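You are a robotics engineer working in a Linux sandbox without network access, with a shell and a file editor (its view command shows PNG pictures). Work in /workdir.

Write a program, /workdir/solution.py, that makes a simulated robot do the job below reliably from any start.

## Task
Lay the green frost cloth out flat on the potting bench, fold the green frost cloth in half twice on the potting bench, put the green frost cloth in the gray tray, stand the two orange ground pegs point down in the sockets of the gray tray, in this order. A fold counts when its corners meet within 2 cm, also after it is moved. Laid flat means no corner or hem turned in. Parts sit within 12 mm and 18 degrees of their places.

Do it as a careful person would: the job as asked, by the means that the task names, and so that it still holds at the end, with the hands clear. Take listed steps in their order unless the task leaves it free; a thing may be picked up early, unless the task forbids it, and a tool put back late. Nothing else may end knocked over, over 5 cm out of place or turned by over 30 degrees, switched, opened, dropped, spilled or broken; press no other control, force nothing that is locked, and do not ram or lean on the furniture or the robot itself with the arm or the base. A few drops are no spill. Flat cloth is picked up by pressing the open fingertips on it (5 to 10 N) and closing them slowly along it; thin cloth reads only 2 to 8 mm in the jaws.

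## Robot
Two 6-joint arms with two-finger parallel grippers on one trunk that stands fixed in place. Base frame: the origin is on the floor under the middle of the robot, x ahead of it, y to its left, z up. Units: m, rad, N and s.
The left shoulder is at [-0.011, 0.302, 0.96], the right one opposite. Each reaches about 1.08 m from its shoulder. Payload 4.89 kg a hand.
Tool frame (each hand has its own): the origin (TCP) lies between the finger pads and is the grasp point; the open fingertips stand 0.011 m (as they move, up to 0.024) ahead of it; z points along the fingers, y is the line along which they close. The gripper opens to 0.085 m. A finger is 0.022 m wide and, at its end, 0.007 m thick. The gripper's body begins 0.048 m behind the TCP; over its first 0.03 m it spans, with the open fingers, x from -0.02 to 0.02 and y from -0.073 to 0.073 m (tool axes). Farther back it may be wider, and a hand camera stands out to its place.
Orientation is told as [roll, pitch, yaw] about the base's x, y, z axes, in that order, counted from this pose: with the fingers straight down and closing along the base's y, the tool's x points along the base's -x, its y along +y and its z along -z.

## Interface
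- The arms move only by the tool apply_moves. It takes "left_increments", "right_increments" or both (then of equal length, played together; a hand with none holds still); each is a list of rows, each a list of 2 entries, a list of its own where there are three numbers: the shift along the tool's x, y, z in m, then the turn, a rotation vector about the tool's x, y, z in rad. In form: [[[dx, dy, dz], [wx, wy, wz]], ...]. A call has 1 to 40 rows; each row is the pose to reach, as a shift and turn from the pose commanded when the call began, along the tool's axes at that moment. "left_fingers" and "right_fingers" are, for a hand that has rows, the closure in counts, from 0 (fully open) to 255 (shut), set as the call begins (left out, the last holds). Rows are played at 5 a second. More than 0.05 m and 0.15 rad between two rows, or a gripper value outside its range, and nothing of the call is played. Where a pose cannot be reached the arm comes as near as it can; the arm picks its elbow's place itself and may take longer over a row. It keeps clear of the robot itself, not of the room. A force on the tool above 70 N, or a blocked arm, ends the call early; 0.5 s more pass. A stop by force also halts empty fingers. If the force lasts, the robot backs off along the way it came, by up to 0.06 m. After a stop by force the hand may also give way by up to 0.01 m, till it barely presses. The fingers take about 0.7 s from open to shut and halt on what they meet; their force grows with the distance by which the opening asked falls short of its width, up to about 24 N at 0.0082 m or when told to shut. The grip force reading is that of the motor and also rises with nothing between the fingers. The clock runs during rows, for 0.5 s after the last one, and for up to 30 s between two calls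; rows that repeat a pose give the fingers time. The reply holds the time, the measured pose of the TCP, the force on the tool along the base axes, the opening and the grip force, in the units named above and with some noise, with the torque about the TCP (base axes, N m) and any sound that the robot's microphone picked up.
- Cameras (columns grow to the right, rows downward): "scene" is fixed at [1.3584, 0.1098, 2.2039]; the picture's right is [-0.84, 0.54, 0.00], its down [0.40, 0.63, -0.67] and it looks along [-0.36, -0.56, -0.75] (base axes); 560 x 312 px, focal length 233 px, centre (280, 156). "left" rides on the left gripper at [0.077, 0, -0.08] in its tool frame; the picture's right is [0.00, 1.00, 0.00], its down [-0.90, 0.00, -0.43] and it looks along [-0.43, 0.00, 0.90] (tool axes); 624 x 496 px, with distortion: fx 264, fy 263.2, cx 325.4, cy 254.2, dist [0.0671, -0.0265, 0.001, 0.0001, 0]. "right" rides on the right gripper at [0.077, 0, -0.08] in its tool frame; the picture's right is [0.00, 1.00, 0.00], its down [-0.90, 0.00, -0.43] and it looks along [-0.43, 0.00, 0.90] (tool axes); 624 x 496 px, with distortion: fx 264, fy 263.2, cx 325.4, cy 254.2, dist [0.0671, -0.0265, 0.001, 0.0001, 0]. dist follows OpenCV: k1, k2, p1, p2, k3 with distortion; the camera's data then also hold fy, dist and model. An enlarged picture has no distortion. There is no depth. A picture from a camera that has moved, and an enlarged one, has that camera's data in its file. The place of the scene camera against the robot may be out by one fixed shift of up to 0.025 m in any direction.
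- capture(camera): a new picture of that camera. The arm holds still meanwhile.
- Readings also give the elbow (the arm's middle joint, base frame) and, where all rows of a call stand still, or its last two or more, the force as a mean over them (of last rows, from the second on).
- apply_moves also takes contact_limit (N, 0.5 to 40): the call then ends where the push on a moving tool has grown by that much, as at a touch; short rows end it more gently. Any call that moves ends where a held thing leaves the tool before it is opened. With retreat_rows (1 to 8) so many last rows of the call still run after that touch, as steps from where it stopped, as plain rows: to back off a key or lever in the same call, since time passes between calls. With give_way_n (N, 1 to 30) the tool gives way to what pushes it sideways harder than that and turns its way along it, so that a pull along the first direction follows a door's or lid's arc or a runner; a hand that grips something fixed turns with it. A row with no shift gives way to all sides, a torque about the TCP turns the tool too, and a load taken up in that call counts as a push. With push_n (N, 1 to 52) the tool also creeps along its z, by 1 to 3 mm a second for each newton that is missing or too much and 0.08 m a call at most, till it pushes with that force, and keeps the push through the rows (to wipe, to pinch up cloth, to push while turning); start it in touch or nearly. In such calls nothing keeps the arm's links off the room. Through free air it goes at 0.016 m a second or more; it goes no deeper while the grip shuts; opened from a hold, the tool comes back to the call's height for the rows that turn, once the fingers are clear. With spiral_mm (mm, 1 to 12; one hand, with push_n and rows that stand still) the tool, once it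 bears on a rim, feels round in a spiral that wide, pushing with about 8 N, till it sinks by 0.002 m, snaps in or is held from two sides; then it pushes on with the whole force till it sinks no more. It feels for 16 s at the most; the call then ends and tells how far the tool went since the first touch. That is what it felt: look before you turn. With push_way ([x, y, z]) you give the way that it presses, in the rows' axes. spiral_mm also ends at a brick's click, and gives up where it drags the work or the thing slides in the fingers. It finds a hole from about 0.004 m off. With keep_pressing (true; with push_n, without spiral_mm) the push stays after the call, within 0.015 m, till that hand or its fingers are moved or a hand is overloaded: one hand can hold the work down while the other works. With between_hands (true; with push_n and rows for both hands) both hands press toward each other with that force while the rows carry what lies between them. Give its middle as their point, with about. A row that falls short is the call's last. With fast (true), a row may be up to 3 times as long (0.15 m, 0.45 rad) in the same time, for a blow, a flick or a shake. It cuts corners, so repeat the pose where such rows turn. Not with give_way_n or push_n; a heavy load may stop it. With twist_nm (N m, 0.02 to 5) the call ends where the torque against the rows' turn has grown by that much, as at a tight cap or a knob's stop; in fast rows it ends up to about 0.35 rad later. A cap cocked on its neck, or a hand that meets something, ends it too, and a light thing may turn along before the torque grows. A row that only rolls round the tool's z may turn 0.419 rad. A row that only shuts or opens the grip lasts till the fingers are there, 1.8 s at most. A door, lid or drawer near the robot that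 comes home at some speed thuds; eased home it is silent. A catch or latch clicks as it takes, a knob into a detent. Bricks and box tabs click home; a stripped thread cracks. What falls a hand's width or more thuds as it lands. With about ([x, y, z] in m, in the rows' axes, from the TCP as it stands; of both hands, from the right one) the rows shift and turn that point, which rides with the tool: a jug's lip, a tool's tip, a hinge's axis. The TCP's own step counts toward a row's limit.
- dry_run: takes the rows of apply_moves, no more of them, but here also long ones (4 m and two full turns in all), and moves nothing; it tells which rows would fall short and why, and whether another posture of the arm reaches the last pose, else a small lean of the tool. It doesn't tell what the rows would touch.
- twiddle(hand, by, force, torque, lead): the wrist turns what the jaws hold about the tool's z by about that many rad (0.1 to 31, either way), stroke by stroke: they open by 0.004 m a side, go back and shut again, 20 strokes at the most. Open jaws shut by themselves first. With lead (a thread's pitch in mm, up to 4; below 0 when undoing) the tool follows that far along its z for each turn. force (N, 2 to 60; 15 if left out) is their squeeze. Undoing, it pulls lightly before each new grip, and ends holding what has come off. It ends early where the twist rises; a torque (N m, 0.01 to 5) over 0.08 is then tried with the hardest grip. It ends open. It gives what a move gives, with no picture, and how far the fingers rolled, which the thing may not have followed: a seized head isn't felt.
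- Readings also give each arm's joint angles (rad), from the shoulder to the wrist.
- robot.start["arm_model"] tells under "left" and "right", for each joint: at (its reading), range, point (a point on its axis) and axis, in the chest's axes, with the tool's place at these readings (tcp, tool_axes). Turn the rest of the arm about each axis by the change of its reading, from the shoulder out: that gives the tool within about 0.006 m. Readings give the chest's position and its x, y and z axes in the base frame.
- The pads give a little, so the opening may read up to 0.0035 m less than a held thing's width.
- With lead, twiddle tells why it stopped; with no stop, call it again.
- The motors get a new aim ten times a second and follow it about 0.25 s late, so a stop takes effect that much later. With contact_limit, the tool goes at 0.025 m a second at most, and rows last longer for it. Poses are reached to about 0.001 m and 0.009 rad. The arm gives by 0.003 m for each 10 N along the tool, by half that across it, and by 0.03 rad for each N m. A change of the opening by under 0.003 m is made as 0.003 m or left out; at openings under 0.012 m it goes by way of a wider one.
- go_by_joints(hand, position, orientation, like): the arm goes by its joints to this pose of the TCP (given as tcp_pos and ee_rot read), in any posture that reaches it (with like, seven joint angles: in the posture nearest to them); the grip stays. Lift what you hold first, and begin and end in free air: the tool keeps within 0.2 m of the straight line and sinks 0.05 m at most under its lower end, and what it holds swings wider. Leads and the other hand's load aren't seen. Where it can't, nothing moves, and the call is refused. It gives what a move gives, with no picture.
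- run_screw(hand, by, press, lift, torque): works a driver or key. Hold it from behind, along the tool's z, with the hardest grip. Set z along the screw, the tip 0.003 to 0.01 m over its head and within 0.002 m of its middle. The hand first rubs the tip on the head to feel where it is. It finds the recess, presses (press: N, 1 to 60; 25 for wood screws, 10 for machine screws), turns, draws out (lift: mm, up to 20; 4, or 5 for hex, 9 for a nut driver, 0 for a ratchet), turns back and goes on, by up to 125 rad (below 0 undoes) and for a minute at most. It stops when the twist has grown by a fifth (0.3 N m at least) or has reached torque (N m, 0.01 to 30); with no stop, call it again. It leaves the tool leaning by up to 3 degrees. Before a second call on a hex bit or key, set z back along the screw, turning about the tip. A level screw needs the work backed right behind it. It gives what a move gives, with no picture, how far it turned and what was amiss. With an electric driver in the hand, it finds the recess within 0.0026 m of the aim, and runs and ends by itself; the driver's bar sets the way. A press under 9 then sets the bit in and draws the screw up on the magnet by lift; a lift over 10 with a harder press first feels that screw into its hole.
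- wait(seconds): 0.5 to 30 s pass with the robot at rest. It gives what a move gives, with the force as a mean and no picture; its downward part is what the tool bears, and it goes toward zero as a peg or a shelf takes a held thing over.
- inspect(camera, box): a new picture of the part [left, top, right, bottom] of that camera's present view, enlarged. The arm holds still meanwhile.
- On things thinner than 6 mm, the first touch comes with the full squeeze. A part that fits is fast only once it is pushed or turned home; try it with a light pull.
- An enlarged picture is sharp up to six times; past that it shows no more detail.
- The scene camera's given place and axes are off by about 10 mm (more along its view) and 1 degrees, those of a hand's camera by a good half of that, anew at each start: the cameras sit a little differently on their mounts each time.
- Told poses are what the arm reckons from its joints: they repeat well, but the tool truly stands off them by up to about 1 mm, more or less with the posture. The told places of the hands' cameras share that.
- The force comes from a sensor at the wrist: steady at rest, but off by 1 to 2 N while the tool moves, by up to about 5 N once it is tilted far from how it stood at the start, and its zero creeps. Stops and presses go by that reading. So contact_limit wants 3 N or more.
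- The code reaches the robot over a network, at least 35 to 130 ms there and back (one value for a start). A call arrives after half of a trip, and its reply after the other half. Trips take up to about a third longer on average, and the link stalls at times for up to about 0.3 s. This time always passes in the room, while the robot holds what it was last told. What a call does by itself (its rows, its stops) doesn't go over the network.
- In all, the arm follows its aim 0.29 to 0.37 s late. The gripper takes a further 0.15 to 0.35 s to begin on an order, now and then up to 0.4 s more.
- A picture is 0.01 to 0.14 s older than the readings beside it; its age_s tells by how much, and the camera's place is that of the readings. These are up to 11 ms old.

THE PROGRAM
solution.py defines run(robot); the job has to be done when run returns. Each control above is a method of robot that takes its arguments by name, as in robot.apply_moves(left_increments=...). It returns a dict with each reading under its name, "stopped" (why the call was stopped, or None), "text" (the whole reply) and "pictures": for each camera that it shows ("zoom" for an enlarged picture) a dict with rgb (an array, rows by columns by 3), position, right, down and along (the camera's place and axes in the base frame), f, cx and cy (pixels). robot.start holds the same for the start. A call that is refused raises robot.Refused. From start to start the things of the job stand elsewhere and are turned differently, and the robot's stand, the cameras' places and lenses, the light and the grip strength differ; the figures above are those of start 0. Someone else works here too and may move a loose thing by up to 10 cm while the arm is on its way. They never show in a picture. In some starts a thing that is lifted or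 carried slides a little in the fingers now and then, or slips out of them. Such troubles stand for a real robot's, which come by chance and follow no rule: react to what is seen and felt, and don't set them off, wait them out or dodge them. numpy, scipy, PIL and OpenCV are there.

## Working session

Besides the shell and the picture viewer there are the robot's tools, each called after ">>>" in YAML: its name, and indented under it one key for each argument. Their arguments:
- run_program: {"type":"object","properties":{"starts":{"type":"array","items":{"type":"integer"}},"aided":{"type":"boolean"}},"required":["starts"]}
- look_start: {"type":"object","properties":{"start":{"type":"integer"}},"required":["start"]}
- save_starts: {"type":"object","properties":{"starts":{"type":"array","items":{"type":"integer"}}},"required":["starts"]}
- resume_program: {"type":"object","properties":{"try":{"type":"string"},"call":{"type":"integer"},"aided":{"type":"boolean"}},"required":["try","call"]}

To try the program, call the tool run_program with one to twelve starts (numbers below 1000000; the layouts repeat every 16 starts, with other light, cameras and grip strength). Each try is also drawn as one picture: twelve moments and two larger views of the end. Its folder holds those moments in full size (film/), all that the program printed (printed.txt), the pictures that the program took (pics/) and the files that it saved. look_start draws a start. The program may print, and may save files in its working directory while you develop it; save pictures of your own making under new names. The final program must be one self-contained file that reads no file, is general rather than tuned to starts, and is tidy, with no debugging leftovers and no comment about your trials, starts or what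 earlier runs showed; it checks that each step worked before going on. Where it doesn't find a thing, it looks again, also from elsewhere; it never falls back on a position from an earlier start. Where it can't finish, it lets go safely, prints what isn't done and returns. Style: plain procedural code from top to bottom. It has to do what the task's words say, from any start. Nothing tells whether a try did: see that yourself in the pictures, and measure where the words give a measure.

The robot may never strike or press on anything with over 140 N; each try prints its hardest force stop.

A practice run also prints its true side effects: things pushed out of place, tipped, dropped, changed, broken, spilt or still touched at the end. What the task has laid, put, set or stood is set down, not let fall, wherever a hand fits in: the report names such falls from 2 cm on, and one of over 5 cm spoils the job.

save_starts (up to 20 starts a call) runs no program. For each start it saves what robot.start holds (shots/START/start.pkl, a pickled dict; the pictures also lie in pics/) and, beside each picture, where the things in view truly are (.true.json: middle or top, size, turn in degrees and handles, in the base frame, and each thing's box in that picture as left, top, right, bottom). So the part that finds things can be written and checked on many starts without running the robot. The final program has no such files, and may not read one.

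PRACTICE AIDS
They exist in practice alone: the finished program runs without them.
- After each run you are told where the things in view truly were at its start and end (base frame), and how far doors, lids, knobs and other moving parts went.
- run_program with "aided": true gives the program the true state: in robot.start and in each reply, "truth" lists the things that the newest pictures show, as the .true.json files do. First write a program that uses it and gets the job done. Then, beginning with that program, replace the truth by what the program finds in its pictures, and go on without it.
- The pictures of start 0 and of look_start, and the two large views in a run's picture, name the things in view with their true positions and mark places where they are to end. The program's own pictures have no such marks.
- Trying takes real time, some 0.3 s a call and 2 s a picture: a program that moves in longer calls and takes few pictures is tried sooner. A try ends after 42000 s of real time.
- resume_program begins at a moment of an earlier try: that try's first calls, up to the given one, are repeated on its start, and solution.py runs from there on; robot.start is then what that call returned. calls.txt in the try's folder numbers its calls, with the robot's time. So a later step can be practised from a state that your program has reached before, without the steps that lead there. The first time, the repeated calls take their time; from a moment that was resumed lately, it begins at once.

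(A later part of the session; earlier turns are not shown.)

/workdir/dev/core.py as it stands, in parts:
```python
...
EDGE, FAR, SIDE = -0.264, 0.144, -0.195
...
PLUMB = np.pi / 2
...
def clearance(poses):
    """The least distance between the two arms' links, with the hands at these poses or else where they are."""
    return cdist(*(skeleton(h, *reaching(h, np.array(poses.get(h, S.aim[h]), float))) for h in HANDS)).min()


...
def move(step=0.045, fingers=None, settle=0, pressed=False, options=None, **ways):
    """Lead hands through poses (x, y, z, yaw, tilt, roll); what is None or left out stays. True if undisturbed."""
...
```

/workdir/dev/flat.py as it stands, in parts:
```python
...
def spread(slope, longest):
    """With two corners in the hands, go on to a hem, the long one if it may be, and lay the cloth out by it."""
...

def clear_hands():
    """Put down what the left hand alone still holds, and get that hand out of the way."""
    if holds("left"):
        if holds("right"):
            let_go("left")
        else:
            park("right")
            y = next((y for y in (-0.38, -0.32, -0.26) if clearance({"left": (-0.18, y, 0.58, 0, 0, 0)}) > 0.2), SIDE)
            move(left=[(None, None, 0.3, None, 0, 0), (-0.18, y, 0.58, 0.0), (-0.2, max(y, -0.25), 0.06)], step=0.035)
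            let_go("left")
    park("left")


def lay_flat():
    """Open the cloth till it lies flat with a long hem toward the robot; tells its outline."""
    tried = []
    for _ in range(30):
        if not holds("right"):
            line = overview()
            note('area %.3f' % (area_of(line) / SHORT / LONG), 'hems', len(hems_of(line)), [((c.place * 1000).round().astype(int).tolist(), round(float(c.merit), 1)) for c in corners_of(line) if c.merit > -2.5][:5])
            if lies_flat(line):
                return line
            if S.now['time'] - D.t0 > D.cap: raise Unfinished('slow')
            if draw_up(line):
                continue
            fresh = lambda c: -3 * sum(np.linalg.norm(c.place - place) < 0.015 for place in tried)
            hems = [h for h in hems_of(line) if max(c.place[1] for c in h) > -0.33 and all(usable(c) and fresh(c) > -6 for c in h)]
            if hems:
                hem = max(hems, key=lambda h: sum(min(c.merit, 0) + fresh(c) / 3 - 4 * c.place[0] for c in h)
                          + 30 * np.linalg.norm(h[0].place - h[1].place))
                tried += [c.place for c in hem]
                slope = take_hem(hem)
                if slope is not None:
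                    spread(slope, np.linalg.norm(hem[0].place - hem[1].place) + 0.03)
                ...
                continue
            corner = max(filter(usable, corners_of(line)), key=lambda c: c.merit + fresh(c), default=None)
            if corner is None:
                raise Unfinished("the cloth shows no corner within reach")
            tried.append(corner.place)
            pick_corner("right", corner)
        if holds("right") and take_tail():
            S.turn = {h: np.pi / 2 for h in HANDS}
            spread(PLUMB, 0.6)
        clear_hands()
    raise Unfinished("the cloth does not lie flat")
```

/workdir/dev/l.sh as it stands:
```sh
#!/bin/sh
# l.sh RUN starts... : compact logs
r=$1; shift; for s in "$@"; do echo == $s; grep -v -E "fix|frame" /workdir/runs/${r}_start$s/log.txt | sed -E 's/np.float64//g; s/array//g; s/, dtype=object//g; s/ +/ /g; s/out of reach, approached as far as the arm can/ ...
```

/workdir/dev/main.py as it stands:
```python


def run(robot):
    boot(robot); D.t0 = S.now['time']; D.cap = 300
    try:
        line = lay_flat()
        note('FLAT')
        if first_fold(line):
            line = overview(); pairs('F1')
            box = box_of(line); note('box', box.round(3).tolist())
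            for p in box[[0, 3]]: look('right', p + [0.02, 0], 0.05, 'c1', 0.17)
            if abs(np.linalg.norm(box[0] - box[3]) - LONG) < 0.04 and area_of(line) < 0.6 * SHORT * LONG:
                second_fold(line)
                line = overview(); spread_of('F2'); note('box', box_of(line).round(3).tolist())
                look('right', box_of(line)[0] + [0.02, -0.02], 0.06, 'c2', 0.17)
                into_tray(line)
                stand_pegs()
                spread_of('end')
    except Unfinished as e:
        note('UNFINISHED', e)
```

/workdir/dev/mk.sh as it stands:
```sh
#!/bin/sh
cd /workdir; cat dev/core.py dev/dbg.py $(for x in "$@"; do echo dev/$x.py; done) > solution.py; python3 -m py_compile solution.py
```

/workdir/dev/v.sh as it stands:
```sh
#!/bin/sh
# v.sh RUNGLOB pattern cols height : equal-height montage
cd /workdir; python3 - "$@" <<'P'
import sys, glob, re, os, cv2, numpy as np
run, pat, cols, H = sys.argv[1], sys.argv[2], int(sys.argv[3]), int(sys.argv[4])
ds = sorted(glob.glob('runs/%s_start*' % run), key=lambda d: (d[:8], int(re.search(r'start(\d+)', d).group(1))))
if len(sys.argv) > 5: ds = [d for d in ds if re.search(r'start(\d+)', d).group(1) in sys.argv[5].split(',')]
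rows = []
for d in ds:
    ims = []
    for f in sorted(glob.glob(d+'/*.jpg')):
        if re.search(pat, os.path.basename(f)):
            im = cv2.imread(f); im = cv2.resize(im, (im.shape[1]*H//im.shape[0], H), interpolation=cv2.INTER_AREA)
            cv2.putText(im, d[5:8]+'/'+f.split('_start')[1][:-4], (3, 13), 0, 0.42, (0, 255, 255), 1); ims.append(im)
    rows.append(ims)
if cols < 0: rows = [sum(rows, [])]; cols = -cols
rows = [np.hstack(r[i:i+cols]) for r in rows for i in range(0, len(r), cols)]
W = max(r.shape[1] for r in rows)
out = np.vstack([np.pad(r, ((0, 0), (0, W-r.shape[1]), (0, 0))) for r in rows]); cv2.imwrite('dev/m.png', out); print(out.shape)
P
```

```bash
cd /workdir; python3 - <<'P'
s=open('dev/flat.py').read()
s=s.replace('''            y = next((y for y in (-0.38, -0.32, -0.26) if clearance({"left": (-0.18, y, 0.58, 0, 0, 0)}) > 0.2), SIDE)
            move(left=[(None, None, 0.3, None, 0, 0), (-0.18, y, 0.58, 0.0), (-0.2, max(y, -0.25), 0.06)], step=0.035)
''','''            y = next((y for y in (-0.33, -0.26) if clearance({"left": (-0.2, y, 0.56, 0, 0, 0)}) > 0.2), SIDE)
            move(left=[(None, None, 0.3, None, 0, 0), (-0.2, y, 0.56, 0.0)], settle=2)
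            move(left=[(-0.2, max(y, -0.25), 0.06)], step=0.035)
''')
s=s.replace('''    tried = []
    for _ in range(30):
''','''    tried = []
    for _ in range(30):
        clear_hands()
''')
s=s.replace('''                clear_hands()
                continue
''','''                continue
''')
s=s.replace('''            spread(PLUMB, 0.6)
        clear_hands()
''','''            spread(PLUMB, 0.6)
''')
open('dev/flat.py','w').write(s)
P
sed -i 's/D.cap = 300/D.cap = 330/' dev/main.py; dev/mk.sh flat fold pegs main; ls dev/cal
```

```text
0.pkl
1.pkl
10.pkl
11.pkl
14.pkl
15.pkl
2.pkl
3.pkl
5.pkl
7.pkl
8.pkl
9.pkl
```

>>> run_program:
  starts: [0,1,9,5,11,10,14,7,2,3]
  aided: true

```text
start 0: the program ran to its end; ended at 337 s after 195 calls; force stops 0; side effects: none; picture: runs/052_start0/film.png
truly, at the start (base frame, m): green frost cloth middle [0.709, -0.462, 0.825], its own corners [[0.666, -0.348, 0.801], [0.603, -0.456, 0.816], [0.807, -0.57, 0.801], [0.782, -0.418, 0.804]], 20% lying open; potting bench top [1.11, 0.11, 0.8], turned -90.0 degrees; gray tray top [0.864, -0.05, 0.817], turned -90.0 degrees; orange ground peg middle [0.637, 0.018, 0.82], turned 180.0 degrees; orange ground peg middle [0.637, -0.118, 0.82], turned 0.0 degrees
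truly, at the end (base frame, m): green frost cloth middle [0.858, -0.499, 0.81], its own corners [[0.91, -0.608, 0.81], [0.881, -0.597, 0.802], [0.643, -0.366, 0.801], [0.787, -0.383, 0.801]], 41% lying open; potting bench top [1.11, 0.11, 0.8], turned -90.0 degrees; gray tray top [0.864, -0.05, 0.817], turned -90.0 degrees; orange ground peg middle [0.637, 0.018, 0.82], turned 180.0 degrees; orange ground peg middle [0.637, -0.118, 0.82], turned 0.0 degrees

start 1: the program ran to its end; ended at 388 s after 218 calls; force stops 0; side effects: none; picture: runs/052_start1/film.png
truly, at the start (base frame, m): green frost cloth middle [0.34, -0.665, 0.82], its own corners [[0.395, -0.575, 0.801], [0.279, -0.554, 0.814], [0.28, -0.793, 0.806], [0.451, -0.769, 0.801]], 28% lying open; potting bench top [1.04, -0.459, 0.8], turned -135.0 degrees; gray tray top [0.752, -0.399, 0.817], turned -135.0 degrees; orange ground peg middle [0.64, -0.19, 0.82], turned 135.0 degrees; orange ground peg middle [0.544, -0.286, 0.82], turned -45.0 degrees
truly, at the end (base frame, m): green frost cloth middle [0.333, -0.612, 0.799], its own corners [[0.297, -0.432, 0.684], [0.375, -0.466, 0.801], [0.433, -0.894, 0.812], [0.268, -0.617, 0.801]], 36% lying open; gray tray top [0.752, -0.399, 0.817], turned -135.0 degrees; orange ground peg middle [0.64, -0.19, 0.82], turned 135.0 degrees; orange ground peg middle [0.548, -0.297, 0.82], turned -22.0 degrees

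start 9: the program ran to its end; ended at 470 s after 219 calls; force stops 0; side effects: none; picture: runs/052_start9/film.png
truly, at the start (base frame, m): green frost cloth middle [0.403, -0.529, 0.823], its own corners [[0.45, -0.435, 0.801], [0.331, -0.432, 0.813], [0.396, -0.646, 0.805], [0.426, -0.566, 0.842]], 21% lying open; gray tray top [0.823, -0.328, 0.817], turned -135.0 degrees; orange ground peg middle [0.711, -0.119, 0.82], turned 135.0 degrees; orange ground peg middle [0.615, -0.216, 0.82], turned -45.0 degrees; small spray bottle middle [0.308, -0.923, 0.912], turned 65.0 degrees
truly, at the end (base frame, m): green frost cloth middle [0.534, -0.514, 0.808], its own corners [[0.629, -0.312, 0.83], [0.338, -0.517, 0.816], [0.409, -0.667, 0.815], [0.606, -0.41, 0.827]], 41% lying open; gray tray top [0.823, -0.328, 0.817], turned -135.0 degrees; orange ground peg middle [0.711, -0.119, 0.82], turned 135.0 degrees; orange ground peg middle [0.615, -0.216, 0.82], turned -45.0 degrees
truly, parts that move: small spray bottle trigger turns from 0 (shut) to 20 (open) degrees: -0 at the start, -0 to -0 on the way, -0 at the end

start 5: the program ran to its end; ended at 395 s after 189 calls; force stops 0; side effects: none; picture: runs/052_start5/film.png
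truly, at the start (base frame, m): green frost cloth middle [0.781, -0.205, 0.826], its own corners [[0.776, -0.092, 0.801], [0.669, -0.17, 0.813], [0.824, -0.338, 0.801], [0.79, -0.154, 0.869]], 18% lying open; potting bench top [1.16, 0.36, 0.8], turned -90.0 degrees; gray tray top [0.914, 0.2, 0.817], turned -90.0 degrees; orange ground peg middle [0.687, 0.268, 0.82], turned 180.0 degrees; orange ground peg middle [0.687, 0.132, 0.82], turned 0.0 degrees; frost kit board middle [0.862, 0.2, 0.806], turned -90.0 degrees
truly, at the end (base frame, m): green frost cloth middle [0.793, -0.264, 0.803], its own corners [[0.593, -0.139, 0.721], [0.737, -0.132, 0.801], [1.047, -0.334, 0.808], [0.835, -0.183, 0.801]], 36% lying open; potting bench top [1.16, 0.36, 0.8], turned -90.0 degrees; gray tray top [0.914, 0.2, 0.817], turned -90.0 degrees; orange ground peg middle [0.687, 0.268, 0.82], turned 180.0 degrees; orange ground peg middle [0.687, 0.132, 0.82], turned 0.0 degrees
truly, parts that move: small spray bottle trigger turns from 0 (shut) to 20 (open) degrees: -0 at the start, -0 to -0 on the way, -0 at the end

start 11: the program ran to its end; ended at 380 s after 236 calls; force stops 0; side effects: none; picture: runs/052_start11/film.png
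truly, at the start (base frame, m): green frost cloth middle [0.374, -0.087, 0.828], its own corners [[0.309, 0.017, 0.801], [0.263, -0.108, 0.814], [0.476, -0.192, 0.801], [0.367, -0.023, 0.859]], 17% lying open; potting bench top [0.76, 0.46, 0.8], turned -90.0 degrees; gray tray top [0.514, 0.3, 0.817], turned -90.0 degrees; orange ground peg middle [0.287, 0.368, 0.82], turned 180.0 degrees; orange ground peg middle [0.287, 0.232, 0.82], turned 0.0 degrees; pouch top middle [0.819, 0.343, 0.927]; gray tray middle [0.501, 0.3, 0.838], turned -90.0 degrees; small spray bottle middle [0.57, -0.485, 0.912], turned 110.0 degrees; mycorrhizae pouch middle [0.759, 0.378, 0.854], turned -121.0 degrees; frost kit board middle [0.462, 0.3, 0.806], turned -90.0 degrees; ball of twine middle [0.612, 0.514, 0.835], turned -90.0 degrees; potting scoop middle [0.5, 0.57, 0.821], turned -80.0 degrees
truly, at the end (base frame, m): green frost cloth middle [0.565, -0.246, 0.81], its own corners [[0.612, -0.294, 0.806], [0.471, -0.13, 0.807], [0.4, -0.079, 0.803], [0.654, -0.16, 0.812]], 32% lying open; potting bench top [0.76, 0.46, 0.8], turned -90.0 degrees; gray tray top [0.514, 0.3, 0.817], turned -90.0 degrees; orange ground peg middle [0.287, 0.368, 0.82], turned -180.0 degrees; orange ground peg middle [0.287, 0.232, 0.82], turned 0.0 degrees

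start 10: the program ran to its end; ended at 350 s after 181 calls; force stops 0; side effects: none; picture: runs/052_start10/film.png
truly, at the start (base frame, m): green frost cloth middle [0.573, -0.053, 0.821], its own corners [[0.549, 0.065, 0.801], [0.452, -0.025, 0.818], [0.618, -0.193, 0.809], [0.622, -0.045, 0.819]], 26% lying open; potting bench top [0.96, 0.51, 0.8], turned -90.0 degrees; gray tray top [0.714, 0.35, 0.817], turned -90.0 degrees; orange ground peg middle [0.487, 0.418, 0.82], turned 180.0 degrees; orange ground peg middle [0.487, 0.282, 0.82], turned 0.0 degrees; frost kit board middle [0.662, 0.35, 0.806], turned -90.0 degrees; gray tray middle [0.701, 0.35, 0.838], turned -90.0 degrees; small spray bottle trigger middle [0.78, -0.464, 0.98], turned to -0.0 degrees (shut 0.0, open 20.0); small spray bottle middle [0.77, -0.435, 0.912], turned 110.0 degrees
truly, at the end (base frame, m): green frost cloth middle [0.508, 0.034, 0.824], its own corners [[0.423, 0.099, 0.809], [0.509, 0.014, 0.809], [0.426, 0.021, 0.745], [0.445, -0.001, 0.801]], 15% lying open; potting bench top [0.96, 0.51, 0.8], turned -90.0 degrees; gray tray top [0.714, 0.35, 0.817], turned -90.0 degrees; orange ground peg middle [0.487, 0.418, 0.82], turned 180.0 degrees; orange ground peg middle [0.487, 0.282, 0.82], turned 0.0 degrees
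truly, parts that move: small spray bottle trigger turns from 0 (shut) to 20 (open) degrees: -0 at the start, -0 to -0 on the way, -0 at the end

start 14: the program ran to its end; ended at 303 s after 143 calls; force stops 0; side effects: none; picture: runs/052_start14/film.png
truly, at the start (base frame, m): green frost cloth middle [0.789, -0.185, 0.828], its own corners [[0.78, -0.066, 0.801], [0.687, -0.142, 0.816], [0.849, -0.288, 0.807], [0.803, -0.12, 0.839]], 16% lying open; potting bench top [1.11, 0.41, 0.8], turned -90.0 degrees; gray tray top [0.864, 0.25, 0.817], turned -90.0 degrees; orange ground peg middle [0.637, 0.318, 0.82], turned 180.0 degrees; orange ground peg middle [0.637, 0.182, 0.82], turned 0.0 degrees; frost kit board middle [0.812, 0.25, 0.806], turned -90.0 degrees; gray tray middle [0.851, 0.25, 0.838], turned -90.0 degrees
truly, at the end (base frame, m): green frost cloth middle [0.951, -0.14, 0.807], its own corners [[1.068, -0.385, 0.801], [0.718, -0.268, 0.812], [1.017, -0.146, 0.822], [1.059, -0.008, 0.814]], 65% lying open; potting bench top [1.11, 0.41, 0.8], turned -90.0 degrees; gray tray top [0.864, 0.25, 0.817], turned -90.0 degrees; orange ground peg middle [0.637, 0.318, 0.82], turned -180.0 degrees; orange ground peg middle [0.637, 0.182, 0.82], turned 0.0 degrees

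start 7: the program ran to its end; ended at 188 s after 96 calls; force stops 0; side effects: none; picture: runs/052_start7/film.png
truly, at the start (base frame, m): green frost cloth middle [0.577, -0.203, 0.823], its own corners [[0.554, -0.091, 0.801], [0.471, -0.19, 0.806], [0.66, -0.313, 0.801], [0.695, -0.164, 0.801]], 23% lying open; gray tray top [0.714, 0.2, 0.817], turned -90.0 degrees; orange ground peg middle [0.487, 0.268, 0.82], turned 180.0 degrees; orange ground peg middle [0.487, 0.132, 0.82], turned 0.0 degrees; frost kit board middle [0.662, 0.2, 0.806], turned -90.0 degrees; gray tray middle [0.701, 0.2, 0.838], turned -90.0 degrees; small spray bottle middle [0.77, -0.585, 0.912], turned 110.0 degrees
truly, at the end (base frame, m): green frost cloth middle [0.509, -0.076, 0.819], its own corners [[0.447, -0.048, 0.824], [0.525, -0.04, 0.85], [0.517, -0.177, 0.804], [0.429, -0.076, 0.778]], 20% lying open; gray tray top [0.714, 0.2, 0.817], turned -90.0 degrees; orange ground peg middle [0.487, 0.268, 0.82], turned 180.0 degrees; orange ground peg middle [0.487, 0.132, 0.82], turned 0.0 degrees
truly, parts that move: small spray bottle trigger turns from 0 (shut) to 20 (open) degrees: -0 at the start, -0 to -0 on the way, -0 at the end

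start 2: the program ran to its end; ended at 377 s after 185 calls; force stops 0; side effects: none; picture: runs/052_start2/film.png
truly, at the start (base frame, m): green frost cloth middle [0.59, -0.19, 0.827], its own corners [[0.567, -0.079, 0.801], [0.491, -0.189, 0.806], [0.673, -0.289, 0.801], [0.718, -0.173, 0.801]], 21% lying open; potting bench top [1.01, 0.41, 0.8], turned -90.0 degrees; gray tray top [0.764, 0.25, 0.817], turned -90.0 degrees; orange ground peg middle [0.537, 0.318, 0.82], turned 180.0 degrees; orange ground peg middle [0.537, 0.182, 0.82], turned 0.0 degrees; frost kit board middle [0.712, 0.25, 0.806], turned -90.0 degrees; gray tray middle [0.751, 0.25, 0.838], turned -90.0 degrees
truly, at the end (base frame, m): green frost cloth middle [0.742, -0.197, 0.81], its own corners [[0.86, -0.388, 0.801], [0.794, -0.247, 0.832], [0.58, -0.051, 0.801], [0.503, -0.127, 0.801]], 43% lying open; potting bench top [1.01, 0.41, 0.8], turned -90.0 degrees; gray tray top [0.764, 0.25, 0.817], turned -90.0 degrees; orange ground peg middle [0.537, 0.318, 0.82], turned -180.0 degrees; orange ground peg middle [0.537, 0.182, 0.82], turned 0.0 degrees
truly, parts that move: small spray bottle trigger turns from 0 (shut) to 20 (open) degrees: -0 at the start, -0 to -0 on the way, -0 at the end

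start 3: the program ran to its end; ended at 402 s after 225 calls; force stops 0; side effects: none; picture: runs/052_start3/film.png
truly, at the start (base frame, m): green frost cloth middle [0.739, -0.207, 0.825], its own corners [[0.725, -0.098, 0.801], [0.624, -0.178, 0.813], [0.799, -0.301, 0.801], [0.792, -0.153, 0.851]], 21% lying open; potting bench top [1.06, 0.36, 0.8], turned -90.0 degrees; gray tray top [0.814, 0.2, 0.817], turned -90.0 degrees; orange ground peg middle [0.587, 0.268, 0.82], turned 180.0 degrees; orange ground peg middle [0.587, 0.132, 0.82], turned 0.0 degrees; frost kit board middle [0.762, 0.2, 0.806], turned -90.0 degrees; gray tray middle [0.801, 0.2, 0.838], turned -90.0 degrees; small spray bottle middle [0.87, -0.585, 0.912], turned 110.0 degrees
truly, at the end (base frame, m): green frost cloth middle [0.805, -0.271, 0.804], its own corners [[0.688, -0.455, 0.804], [0.958, -0.416, 0.805], [0.74, -0.166, 0.801], [0.58, -0.104, 0.813]], 73% lying open; potting bench top [1.06, 0.36, 0.8], turned -90.0 degrees; gray tray top [0.814, 0.2, 0.817], turned -90.0 degrees; orange ground peg middle [0.587, 0.268, 0.82], turned 180.0 degrees; orange ground peg middle [0.592, 0.132, 0.82], turned 11.0 degrees
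```

```bash
cd /workdir; X="pinch|over open|hang open|away open|area" W=130 dev/l.sh 052 7 2 3 0
```

```text
== 7
 44 tail (([-0.234,-0.325]),(-5.5)) k2 74
 127 tail (([-0.236,-0.312]),(-0.3)) k3 24
 150 span 0.596 [(0.0015,'k1 15',0),(0.002,'k3 24',0)] [-0.2,3.2,0.3]
 165 tips []
 188 UNFINISHED the cloth shows no corner within reach
== 2
 39 tail (([-0.212,-0.249]),(0.7)) k2 78
 61 span 0.543 [(0.0005,'k0 24',0),(0.0029,'k2 78',0)] [0.6,2.3,-0.3]
 87 tail (([-0.244,-0.338]),(0.1)) k2 76
 116 tail (([-0.241,-0.345]),(-0.3)) k2 76
 153 tail (([-0.213,-0.147]),(-5.1)) k0 158
 177 span 0.476 [(0.0019,'k2 38',0),(0.0029,'k0 159',0)] [0.6,2.9,-1.3]
 192 tips []
 245 tail (([-0.177,-0.252]),(-0.5)) k2 13
 266 span 0.445 [(0.0019,'k0 176',0),(0.0024,'k2 14',0)] [0.0,1.7,-1.1]
 281 tips []
 336 tail (([-0.236,-0.34 ]),(0.0)) k1 142
 365 tail (([-0.236,-0.351]),(0.5)) k1 146
 377 UNFINISHED slow
== 3
 37 tail (([-0.244,-0.351]),(0.1)) k0 73
 66 tail (([-0.24 ,-0.333]),(-0.3)) k0 73
 114 tail (([-0.235,-0.36 ]),(-1.1)) k3 24
 192 tail (([-0.234,-0.362]),(0.3)) k3 89
 222 tail (([-0.23 ,-0.367]),(-0.8)) k3 89
 271 tail (([-0.242,-0.337]),(-0.6)) k2 17
 354 tail (([-0.243,-0.351]),(-0.4)) k1 23
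 402 UNFINISHED slow
== 0
 41 tail (([-0.215,-0.343]),(-1.7)) k2 79
 72 tail (([-0.241,-0.36 ]),(-1.8)) k2 81
 95 STOP stopped in row 1 (right hand): the held thing left the tool; the commanded pose is now the measured one
 122 tail (([-0.221,-0.351]),(-0.8)) k1 32
 203 tail (([-0.222,-0.32 ]),(-1.1)) k3 14
 282 tail (([-0.23 ,-0.336]),(-2.0)) k0 92
 313 tail (([-0.24 ,-0.305]),(1.3)) k0 94
 324 no stance left None
 337 UNFINISHED slow
```

```bash
cd /workdir; dev/v.sh 052 'over|hang|away' 10 175 7,2,3
```

```text
(525, 2265, 3)
```

View /workdir/dev/m.png

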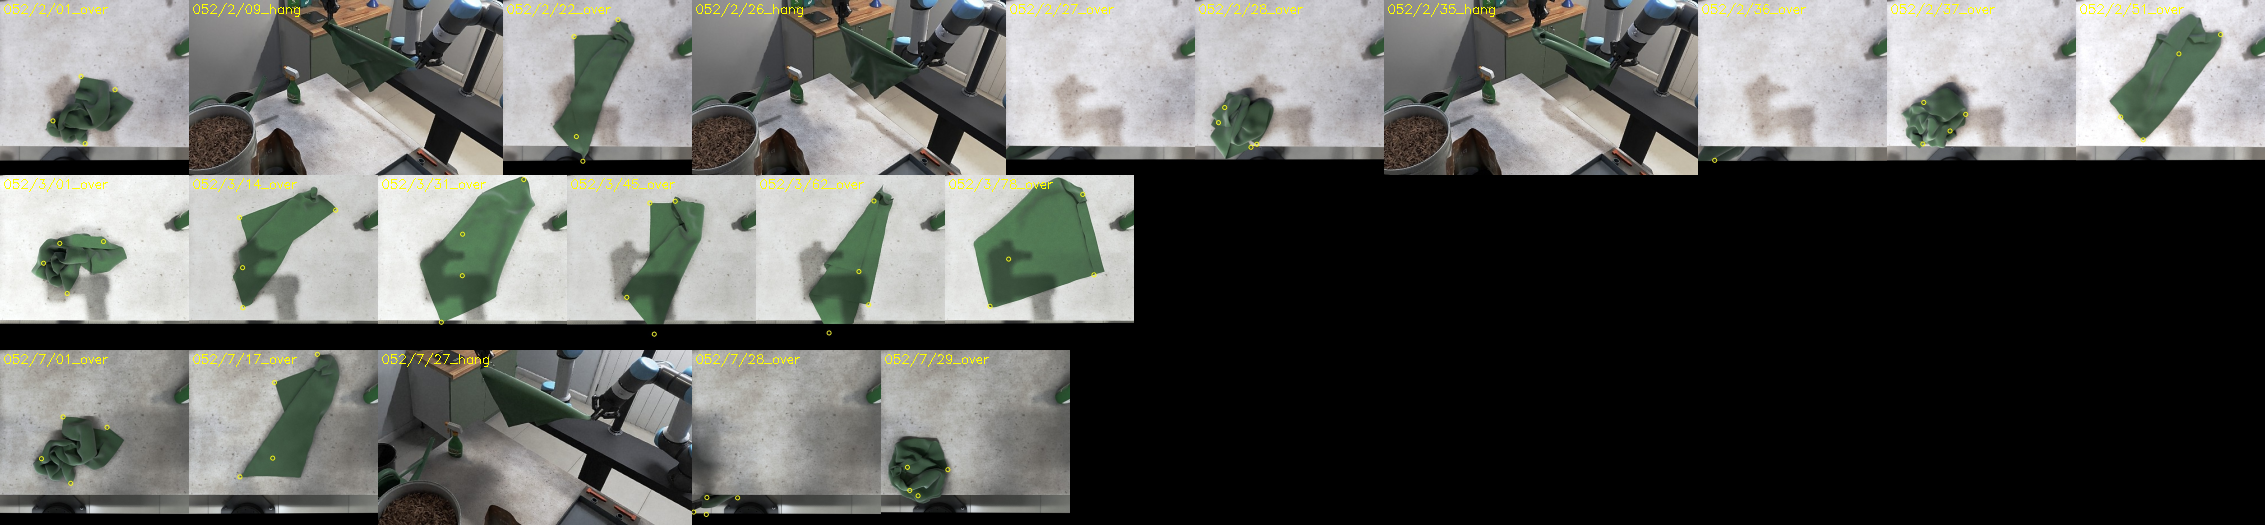

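```bash
cd /workdir; X="pinch|over open|hang open|away open|area" W=130 dev/l.sh 052 1 9 5 11 10 14; python3 - <<'P'
import glob,re,cv2,numpy as np,os
ims=[]
for s in (0,1,9,5,11,10,14,7,2,3):
    fs=sorted(glob.glob(f'runs/052_start{s}/*.jpg'),key=lambda f:int(os.path.basename(f).split('_')[0]))
    last=[f for f,g in zip(fs,fs[1:]+['']) if 'tail' in f and 'tail' not in g][:3]
    for f in last:
        im=cv2.resize(cv2.imread(f),(200,200)); cv2.putText(im,f[14:-9],(3,13),0,0.45,(0,255,255),1); ims.append(im)
ims+=[np.zeros_like(ims[0])]*(-len(ims)%10)
cv2.imwrite('dev/m.png',np.vstack([np.hstack(ims[i:i+10]) for i in range(0,len(ims),10)]))
P
```

```text
== 1
 41 tail (([-0.238,-0.343]),(-1.4)) k3 23
 123 tail (([-0.245,-0.339]),(-0.4)) k3 66
 151 tail (([-0.247,-0.339]),(-0.2)) k3 65
 194 tail (([-0.247,-0.335]),(0.7)) k3 51
 225 tail (([-0.234,-0.346]),(0.3)) k3 52
 271 tail (([-0.243,-0.335]),(-0.8)) k2 21
 301 tail (([-0.243,-0.345]),(0.1)) k2 21
 347 tail (([-0.154,-0.356]),(-0.5)) k2 22
 376 tail (([-0.245,-0.341]),(0.2)) k2 22
 388 UNFINISHED slow
== 9
 43 tail (([-0.226,-0.287]),(-0.3)) k3 58
 65 span 0.464 [(0.0019,'k1 24',-1),(0.0033,'k3 58',0)] [-0.4,0.9,-0.3]
 83 tips []
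 120 STOP stopped in row 15 (right hand): the held thing left the tool; the commanded pose is now the measured one
 162 tail (([-0.238,-0.348]),(-2.5)) k1 88
 188 tail (([-0.241,-0.351]),(-1.7)) k1 87
 268 tail (([-0.241,-0.354]),(-1.1)) k2 7
 300 tail (([-0.24 ,-0.351]),(-3.6)) k2 8
 346 tail (([-0.045,-0.225]),(0.9)) k1 4
 351 no stance left None
 384 tail (([-0.224,-0.247]),(-3.3)) k1 4
 406 span 0.544 [(0.0019,'k3 38',-1),(0.0015,'k1 4',0)] [-0.1,0.5,-0.5]
 422 tips [(([-0.061,-0.413]),(0.5))]
 447 span 0.334 [(0.0019,'k3 36',-164),(0.0015,'k2 26',-90)] [-0.4,0.0,0.4]
 470 UNFINISHED slow
== 5
 41 tail (([-0.189,-0.306]),(-0.7)) k2 83
 62 span 0.468 [(0.0024,'k0 60',-1),(0.0024,'k2 84',0)] [1.4,2.5,-0.3]
 80 tips []
 135 tail (([-0.151,-0.261]),(0.5)) k0 141
 156 span 0.400 [(0.0024,'k3 145',-1),(0.002,'k0 145',0)] [0.9,2.3,-0.7]
 174 tips []
 203 no stance right None
 209 no stance right None
 238 tail (([-0.122,-0.282]),(-0.4)) k0 196
 260 span 0.281 [(0.002,'k1 25',0),(0.0024,'k0 192',0)] [0.9,3.6,0.2]
 280 tips []
 307 no stance right None
 349 tail (([-0.242,-0.357]),(-1.7)) k2 18
 382 tail (([-0.238,-0.364]),(-1.7)) k2 18
 395 UNFINISHED slow
== 11
 29 SHORT {'left': (([-0.25,0.15,0.25]),([-0.21 ,-0.16 ,0.17 ,0.78539816,0. ,0. ]))} ["left hand : row 10 (row 10: the arm would m
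 60 SHORT {'left': (([-0.25,0.15,0.25]),([-0.21 ,-0.16 ,0.17 ,0.78539816,0. ,0. ]))} ["left hand : row 10 (row 10: the arm would m
 108 SHORT {'left': (([-0.25,0.15,0.25]),([-0.21 ,-0.16 ,0.17 ,0.78539816,0. ,0. ]))} ["left hand : row 10 (row 10: the arm would 
 139 SHORT {'left': (([-0.25,0.15,0.25]),([-0.21 ,-0.16 ,0.17 ,0.78539816,0. ,0. ]))} ["left hand : row 10 (row 10: the arm would 
 188 SHORT {'left': (([-0.25,0.15,0.25]),([-0.21 ,-0.16 ,0.17 ,0.78539816,0. ,0. ]))} ["left hand : row 10 (row 10: the arm would 
 218 SHORT {'left': (([-0.25,0.15,0.25]),([-0.21 ,-0.16 ,0.17 ,0.78539816,0. ,0. ]))} ["left hand : row 10 (row 10: the arm would 
 267 SHORT {'left': (([-0.25,0.15,0.25]),([-0.21 ,-0.16 ,0.17 ,0.78539816,0. ,0. ]))} ["left hand : row 10 (row 10: the arm would 
 267 tail (([-0.214,-0.217]),(-1.1)) k0 85
 268 SHORT {'left': (([-0.25,0.14,0.25]),([-0.21383972,-0.21703436,0.125 ,1.99326159,0. ,0. ]))} ["left hand : row 2 (row 2: the a
 268 no stance left None
 284 SHORT {'left': (([-0.25,0.15,0.25]),([-0.21 ,-0.16 ,0.17 ,0.78539816,0. ,0. ]))} ["left hand : row 10 (row 10: the arm would 
 288 tail (([-0.244,-0.221]),(-1.2)) k0 84
 289 SHORT {'left': (([-0.25,0.15,0.25]),([-0.24433457,-0.22123572,0.125 ,2.10346405,0. ,0. ]))} ["left hand : row 2 (row 2: the a
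 289 no stance left None
 324 SHORT {'left': (([-0.25,0.15,0.25]),([-0.21 ,-0.16 ,0.17 ,0.78539816,0. ,0. ]))} ["left hand : row 10 (row 10: the arm would 
 355 SHORT {'left': (([-0.25,0.14,0.25]),([-0.21 ,-0.16 ,0.17 ,0.78539816,0. ,0. ]))} ["left hand : row 10 (row 10: the arm would 
 379 UNFINISHED slow
== 10
 40 tail (([-0.235,-0.355]),(-0.9)) k0 44
 69 tail (([-0.233,-0.344]),(0.2)) k0 44
 116 tail (([-0.25 ,-0.344]),(-0.4)) k2 25
 145 tail (([-0.213,-0.31 ]),(0.1)) k2 25
 166 span 0.448 [(0.002,'k1 113',0),(0.0004,'k2 26',0)] [1.5,2.4,0.1]
 218 tail (([-0.249,-0.324]),(0.0)) k2 40
 250 tail (([-0.236,-0.329]),(0.9)) k2 40
 291 tail (([-0.222,-0.233]),(0.5)) k2 77
 314 span 0.497 [(0.002,'k0 23',0),(0.0029,'k2 82',0)] [0.5,3.6,-0.2]
 328 tips []
 350 UNFINISHED slow
== 14
 45 tail (([-0.23 ,-0.337]),(-0.3)) k3 86
 78 tail (([-0.238,-0.362]),(-1.2)) k3 84
 95 no stance right None
 128 tail (([-0.231,-0.363]),(-1.1)) k2 163
 156 tail (([-0.234,-0.357]),(0.3)) k2 170
 201 tail (([-0.093,-0.177]),(-0.2)) k1 24
 225 span 0.496 [(0.0022,'k3 100',0),(0.0019,'k1 25',0)] [0.1,1.9,0.0]
 239 tips [(([-0.087,-0.519]),(0.9))]
 266 span 0.466 [(0.0022,'k3 99',-162),(0.0015,'k0 22',-90)] [-0.6,1.3,-0.8]
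 297 no stance right [ 0.13876305 -0.17373666]
 303 UNFINISHED the cloth shows no corner within reach
```

View /workdir/dev/m.png

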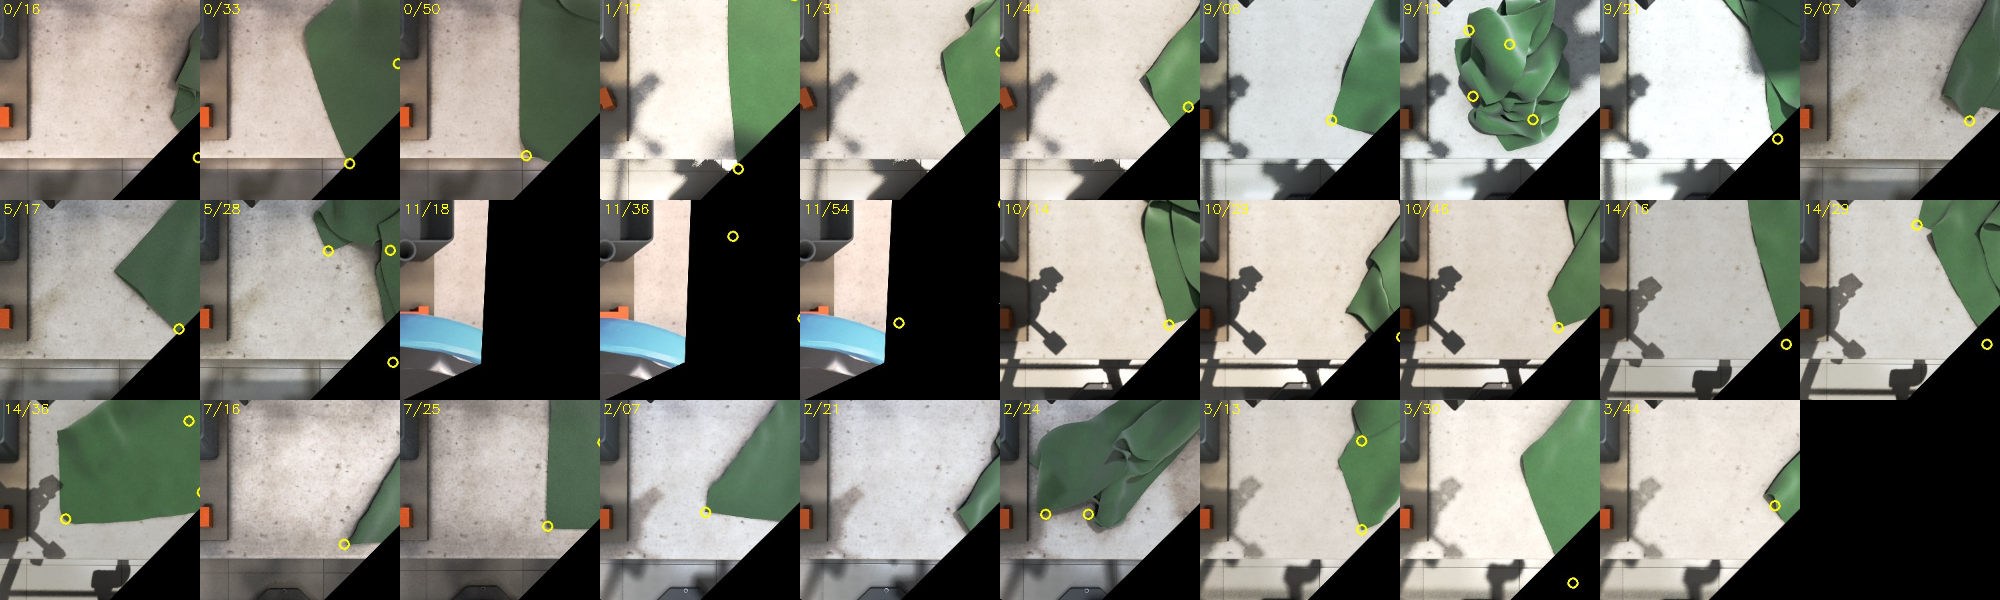

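```bash
cd /workdir; python3 - <<'P'
import glob,re,cv2,numpy as np,os
rows=[]
for s in (9,14):
    fs=sorted(glob.glob(f'runs/052_start{s}/*.jpg'),key=lambda f:int(os.path.basename(f).split('_')[0]))
    fs=[f for f in fs if re.search('over|hang|away',f)]
    k=max(i for i,f in enumerate(fs) if 'away' in f)
    ims=[]
    for f in fs[k-3:k+2]:
        im=cv2.imread(f); im=cv2.resize(im,(im.shape[1]*300//im.shape[0],300)); cv2.putText(im,f[14:-4],(3,13),0,0.45,(0,255,255),1); ims.append(im)
    rows.append(np.hstack(ims))
W=max(r.shape[1] for r in rows)
cv2.imwrite('dev/m.png',np.vstack([np.pad(r,((0,0),(0,W-r.shape[1]),(0,0))) for r in rows]))
P
tail -12 runs/052_start9/log.txt | cut -c1-170; tail -14 runs/052_start14/log.txt | cut -c1-170
```

```text
  393    pinch left z 0.0243 F -0 2 0.0019 k3 35
  406 span 0.544 [(0.0019, 'k3 38', -1), (0.0015, 'k1 4', 0)] [-0.1, 0.5, -0.5]
  406 hang open 0.36 [[-200,-515,224],[-175,-741,496],[-132,-411,235],[-153,-194,470]]
  422 over open 0.47 [[-187,-495,1],[-251,-726,16],[-62,-413,1],[-232,-206,39]]
  422 tips [(array([-0.061, -0.413]), np.float64(0.5))]
  432    pinch right z 0.0241 F 2 6 0.0015 k2 25
  447 span 0.334 [(0.0019, 'k3 36', -164), (0.0015, 'k2 26', -90)] [-0.4, 0.0, 0.4]
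  447 hang open 0.09 [[-176,-121,88],[-183,-483,39],[-171,-530,471],[-173,-208,463]]
  455 away open 0.4 [[-148,-126,30],[-209,-477,16],[-72,-519,88],[-77,-219,79]]
  470 over open 0.41 [[-148,-126,30],[-209,-477,16],[-53,-533,15],[-95,-212,27]]
  470 area 0.406 hems 1 [([-3, -519], -0.9), ([-1, -191], -0.8), ([-157, -111], 0.9), ([-214, -478], 0.5), ([-96, -534], 0.2)]
  470 UNFINISHED slow
  225 span 0.496 [(0.0022, 'k3 100', 0), (0.0019, 'k1 25', 0)] [0.1, 1.9, 0.0]
  225 hang open 0.21 [[-197,-514,187],[-167,-695,473],[-183,-325,306],[-188,-149,406]]
  239 over open 0.4 [[-86,-521,1],[-270,-671,1],[-207,-306,2],[-309,-157,-19]]
  239 tips [(array([-0.087, -0.519]), np.float64(0.9))]
  250    pinch right z 0.0233 F -0 3 0.0015 k0 21
  266 span 0.466 [(0.0022, 'k3 99', -162), (0.0015, 'k0 22', -90)] [-0.6, 1.3, -0.8]
  266 hang open 0.18 [[-170,-668,473],[-180,-517,138],[-175,-400,474],[-145,-276,457]]
  276 away open 0.59 [[144,-653,94],[-150,-518,12],[140,-400,50],[180,-275,68]]
  291 over open 0.65 [[199,-638,1],[-150,-518,12],[150,-398,22],[193,-261,14]]
  291 area 0.645 hems 0 [([197, -636], 0.7)]
  297    no stance right [ 0.13876305 -0.17373666]
  303 over open 0.65 [[199,-638,1],[-150,-518,12],[150,-398,22],[193,-261,14]]
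  303 area 0.645 hems 0 [([197, -636], 0.5)]
  303 UNFINISHED the cloth shows no corner within reach
```

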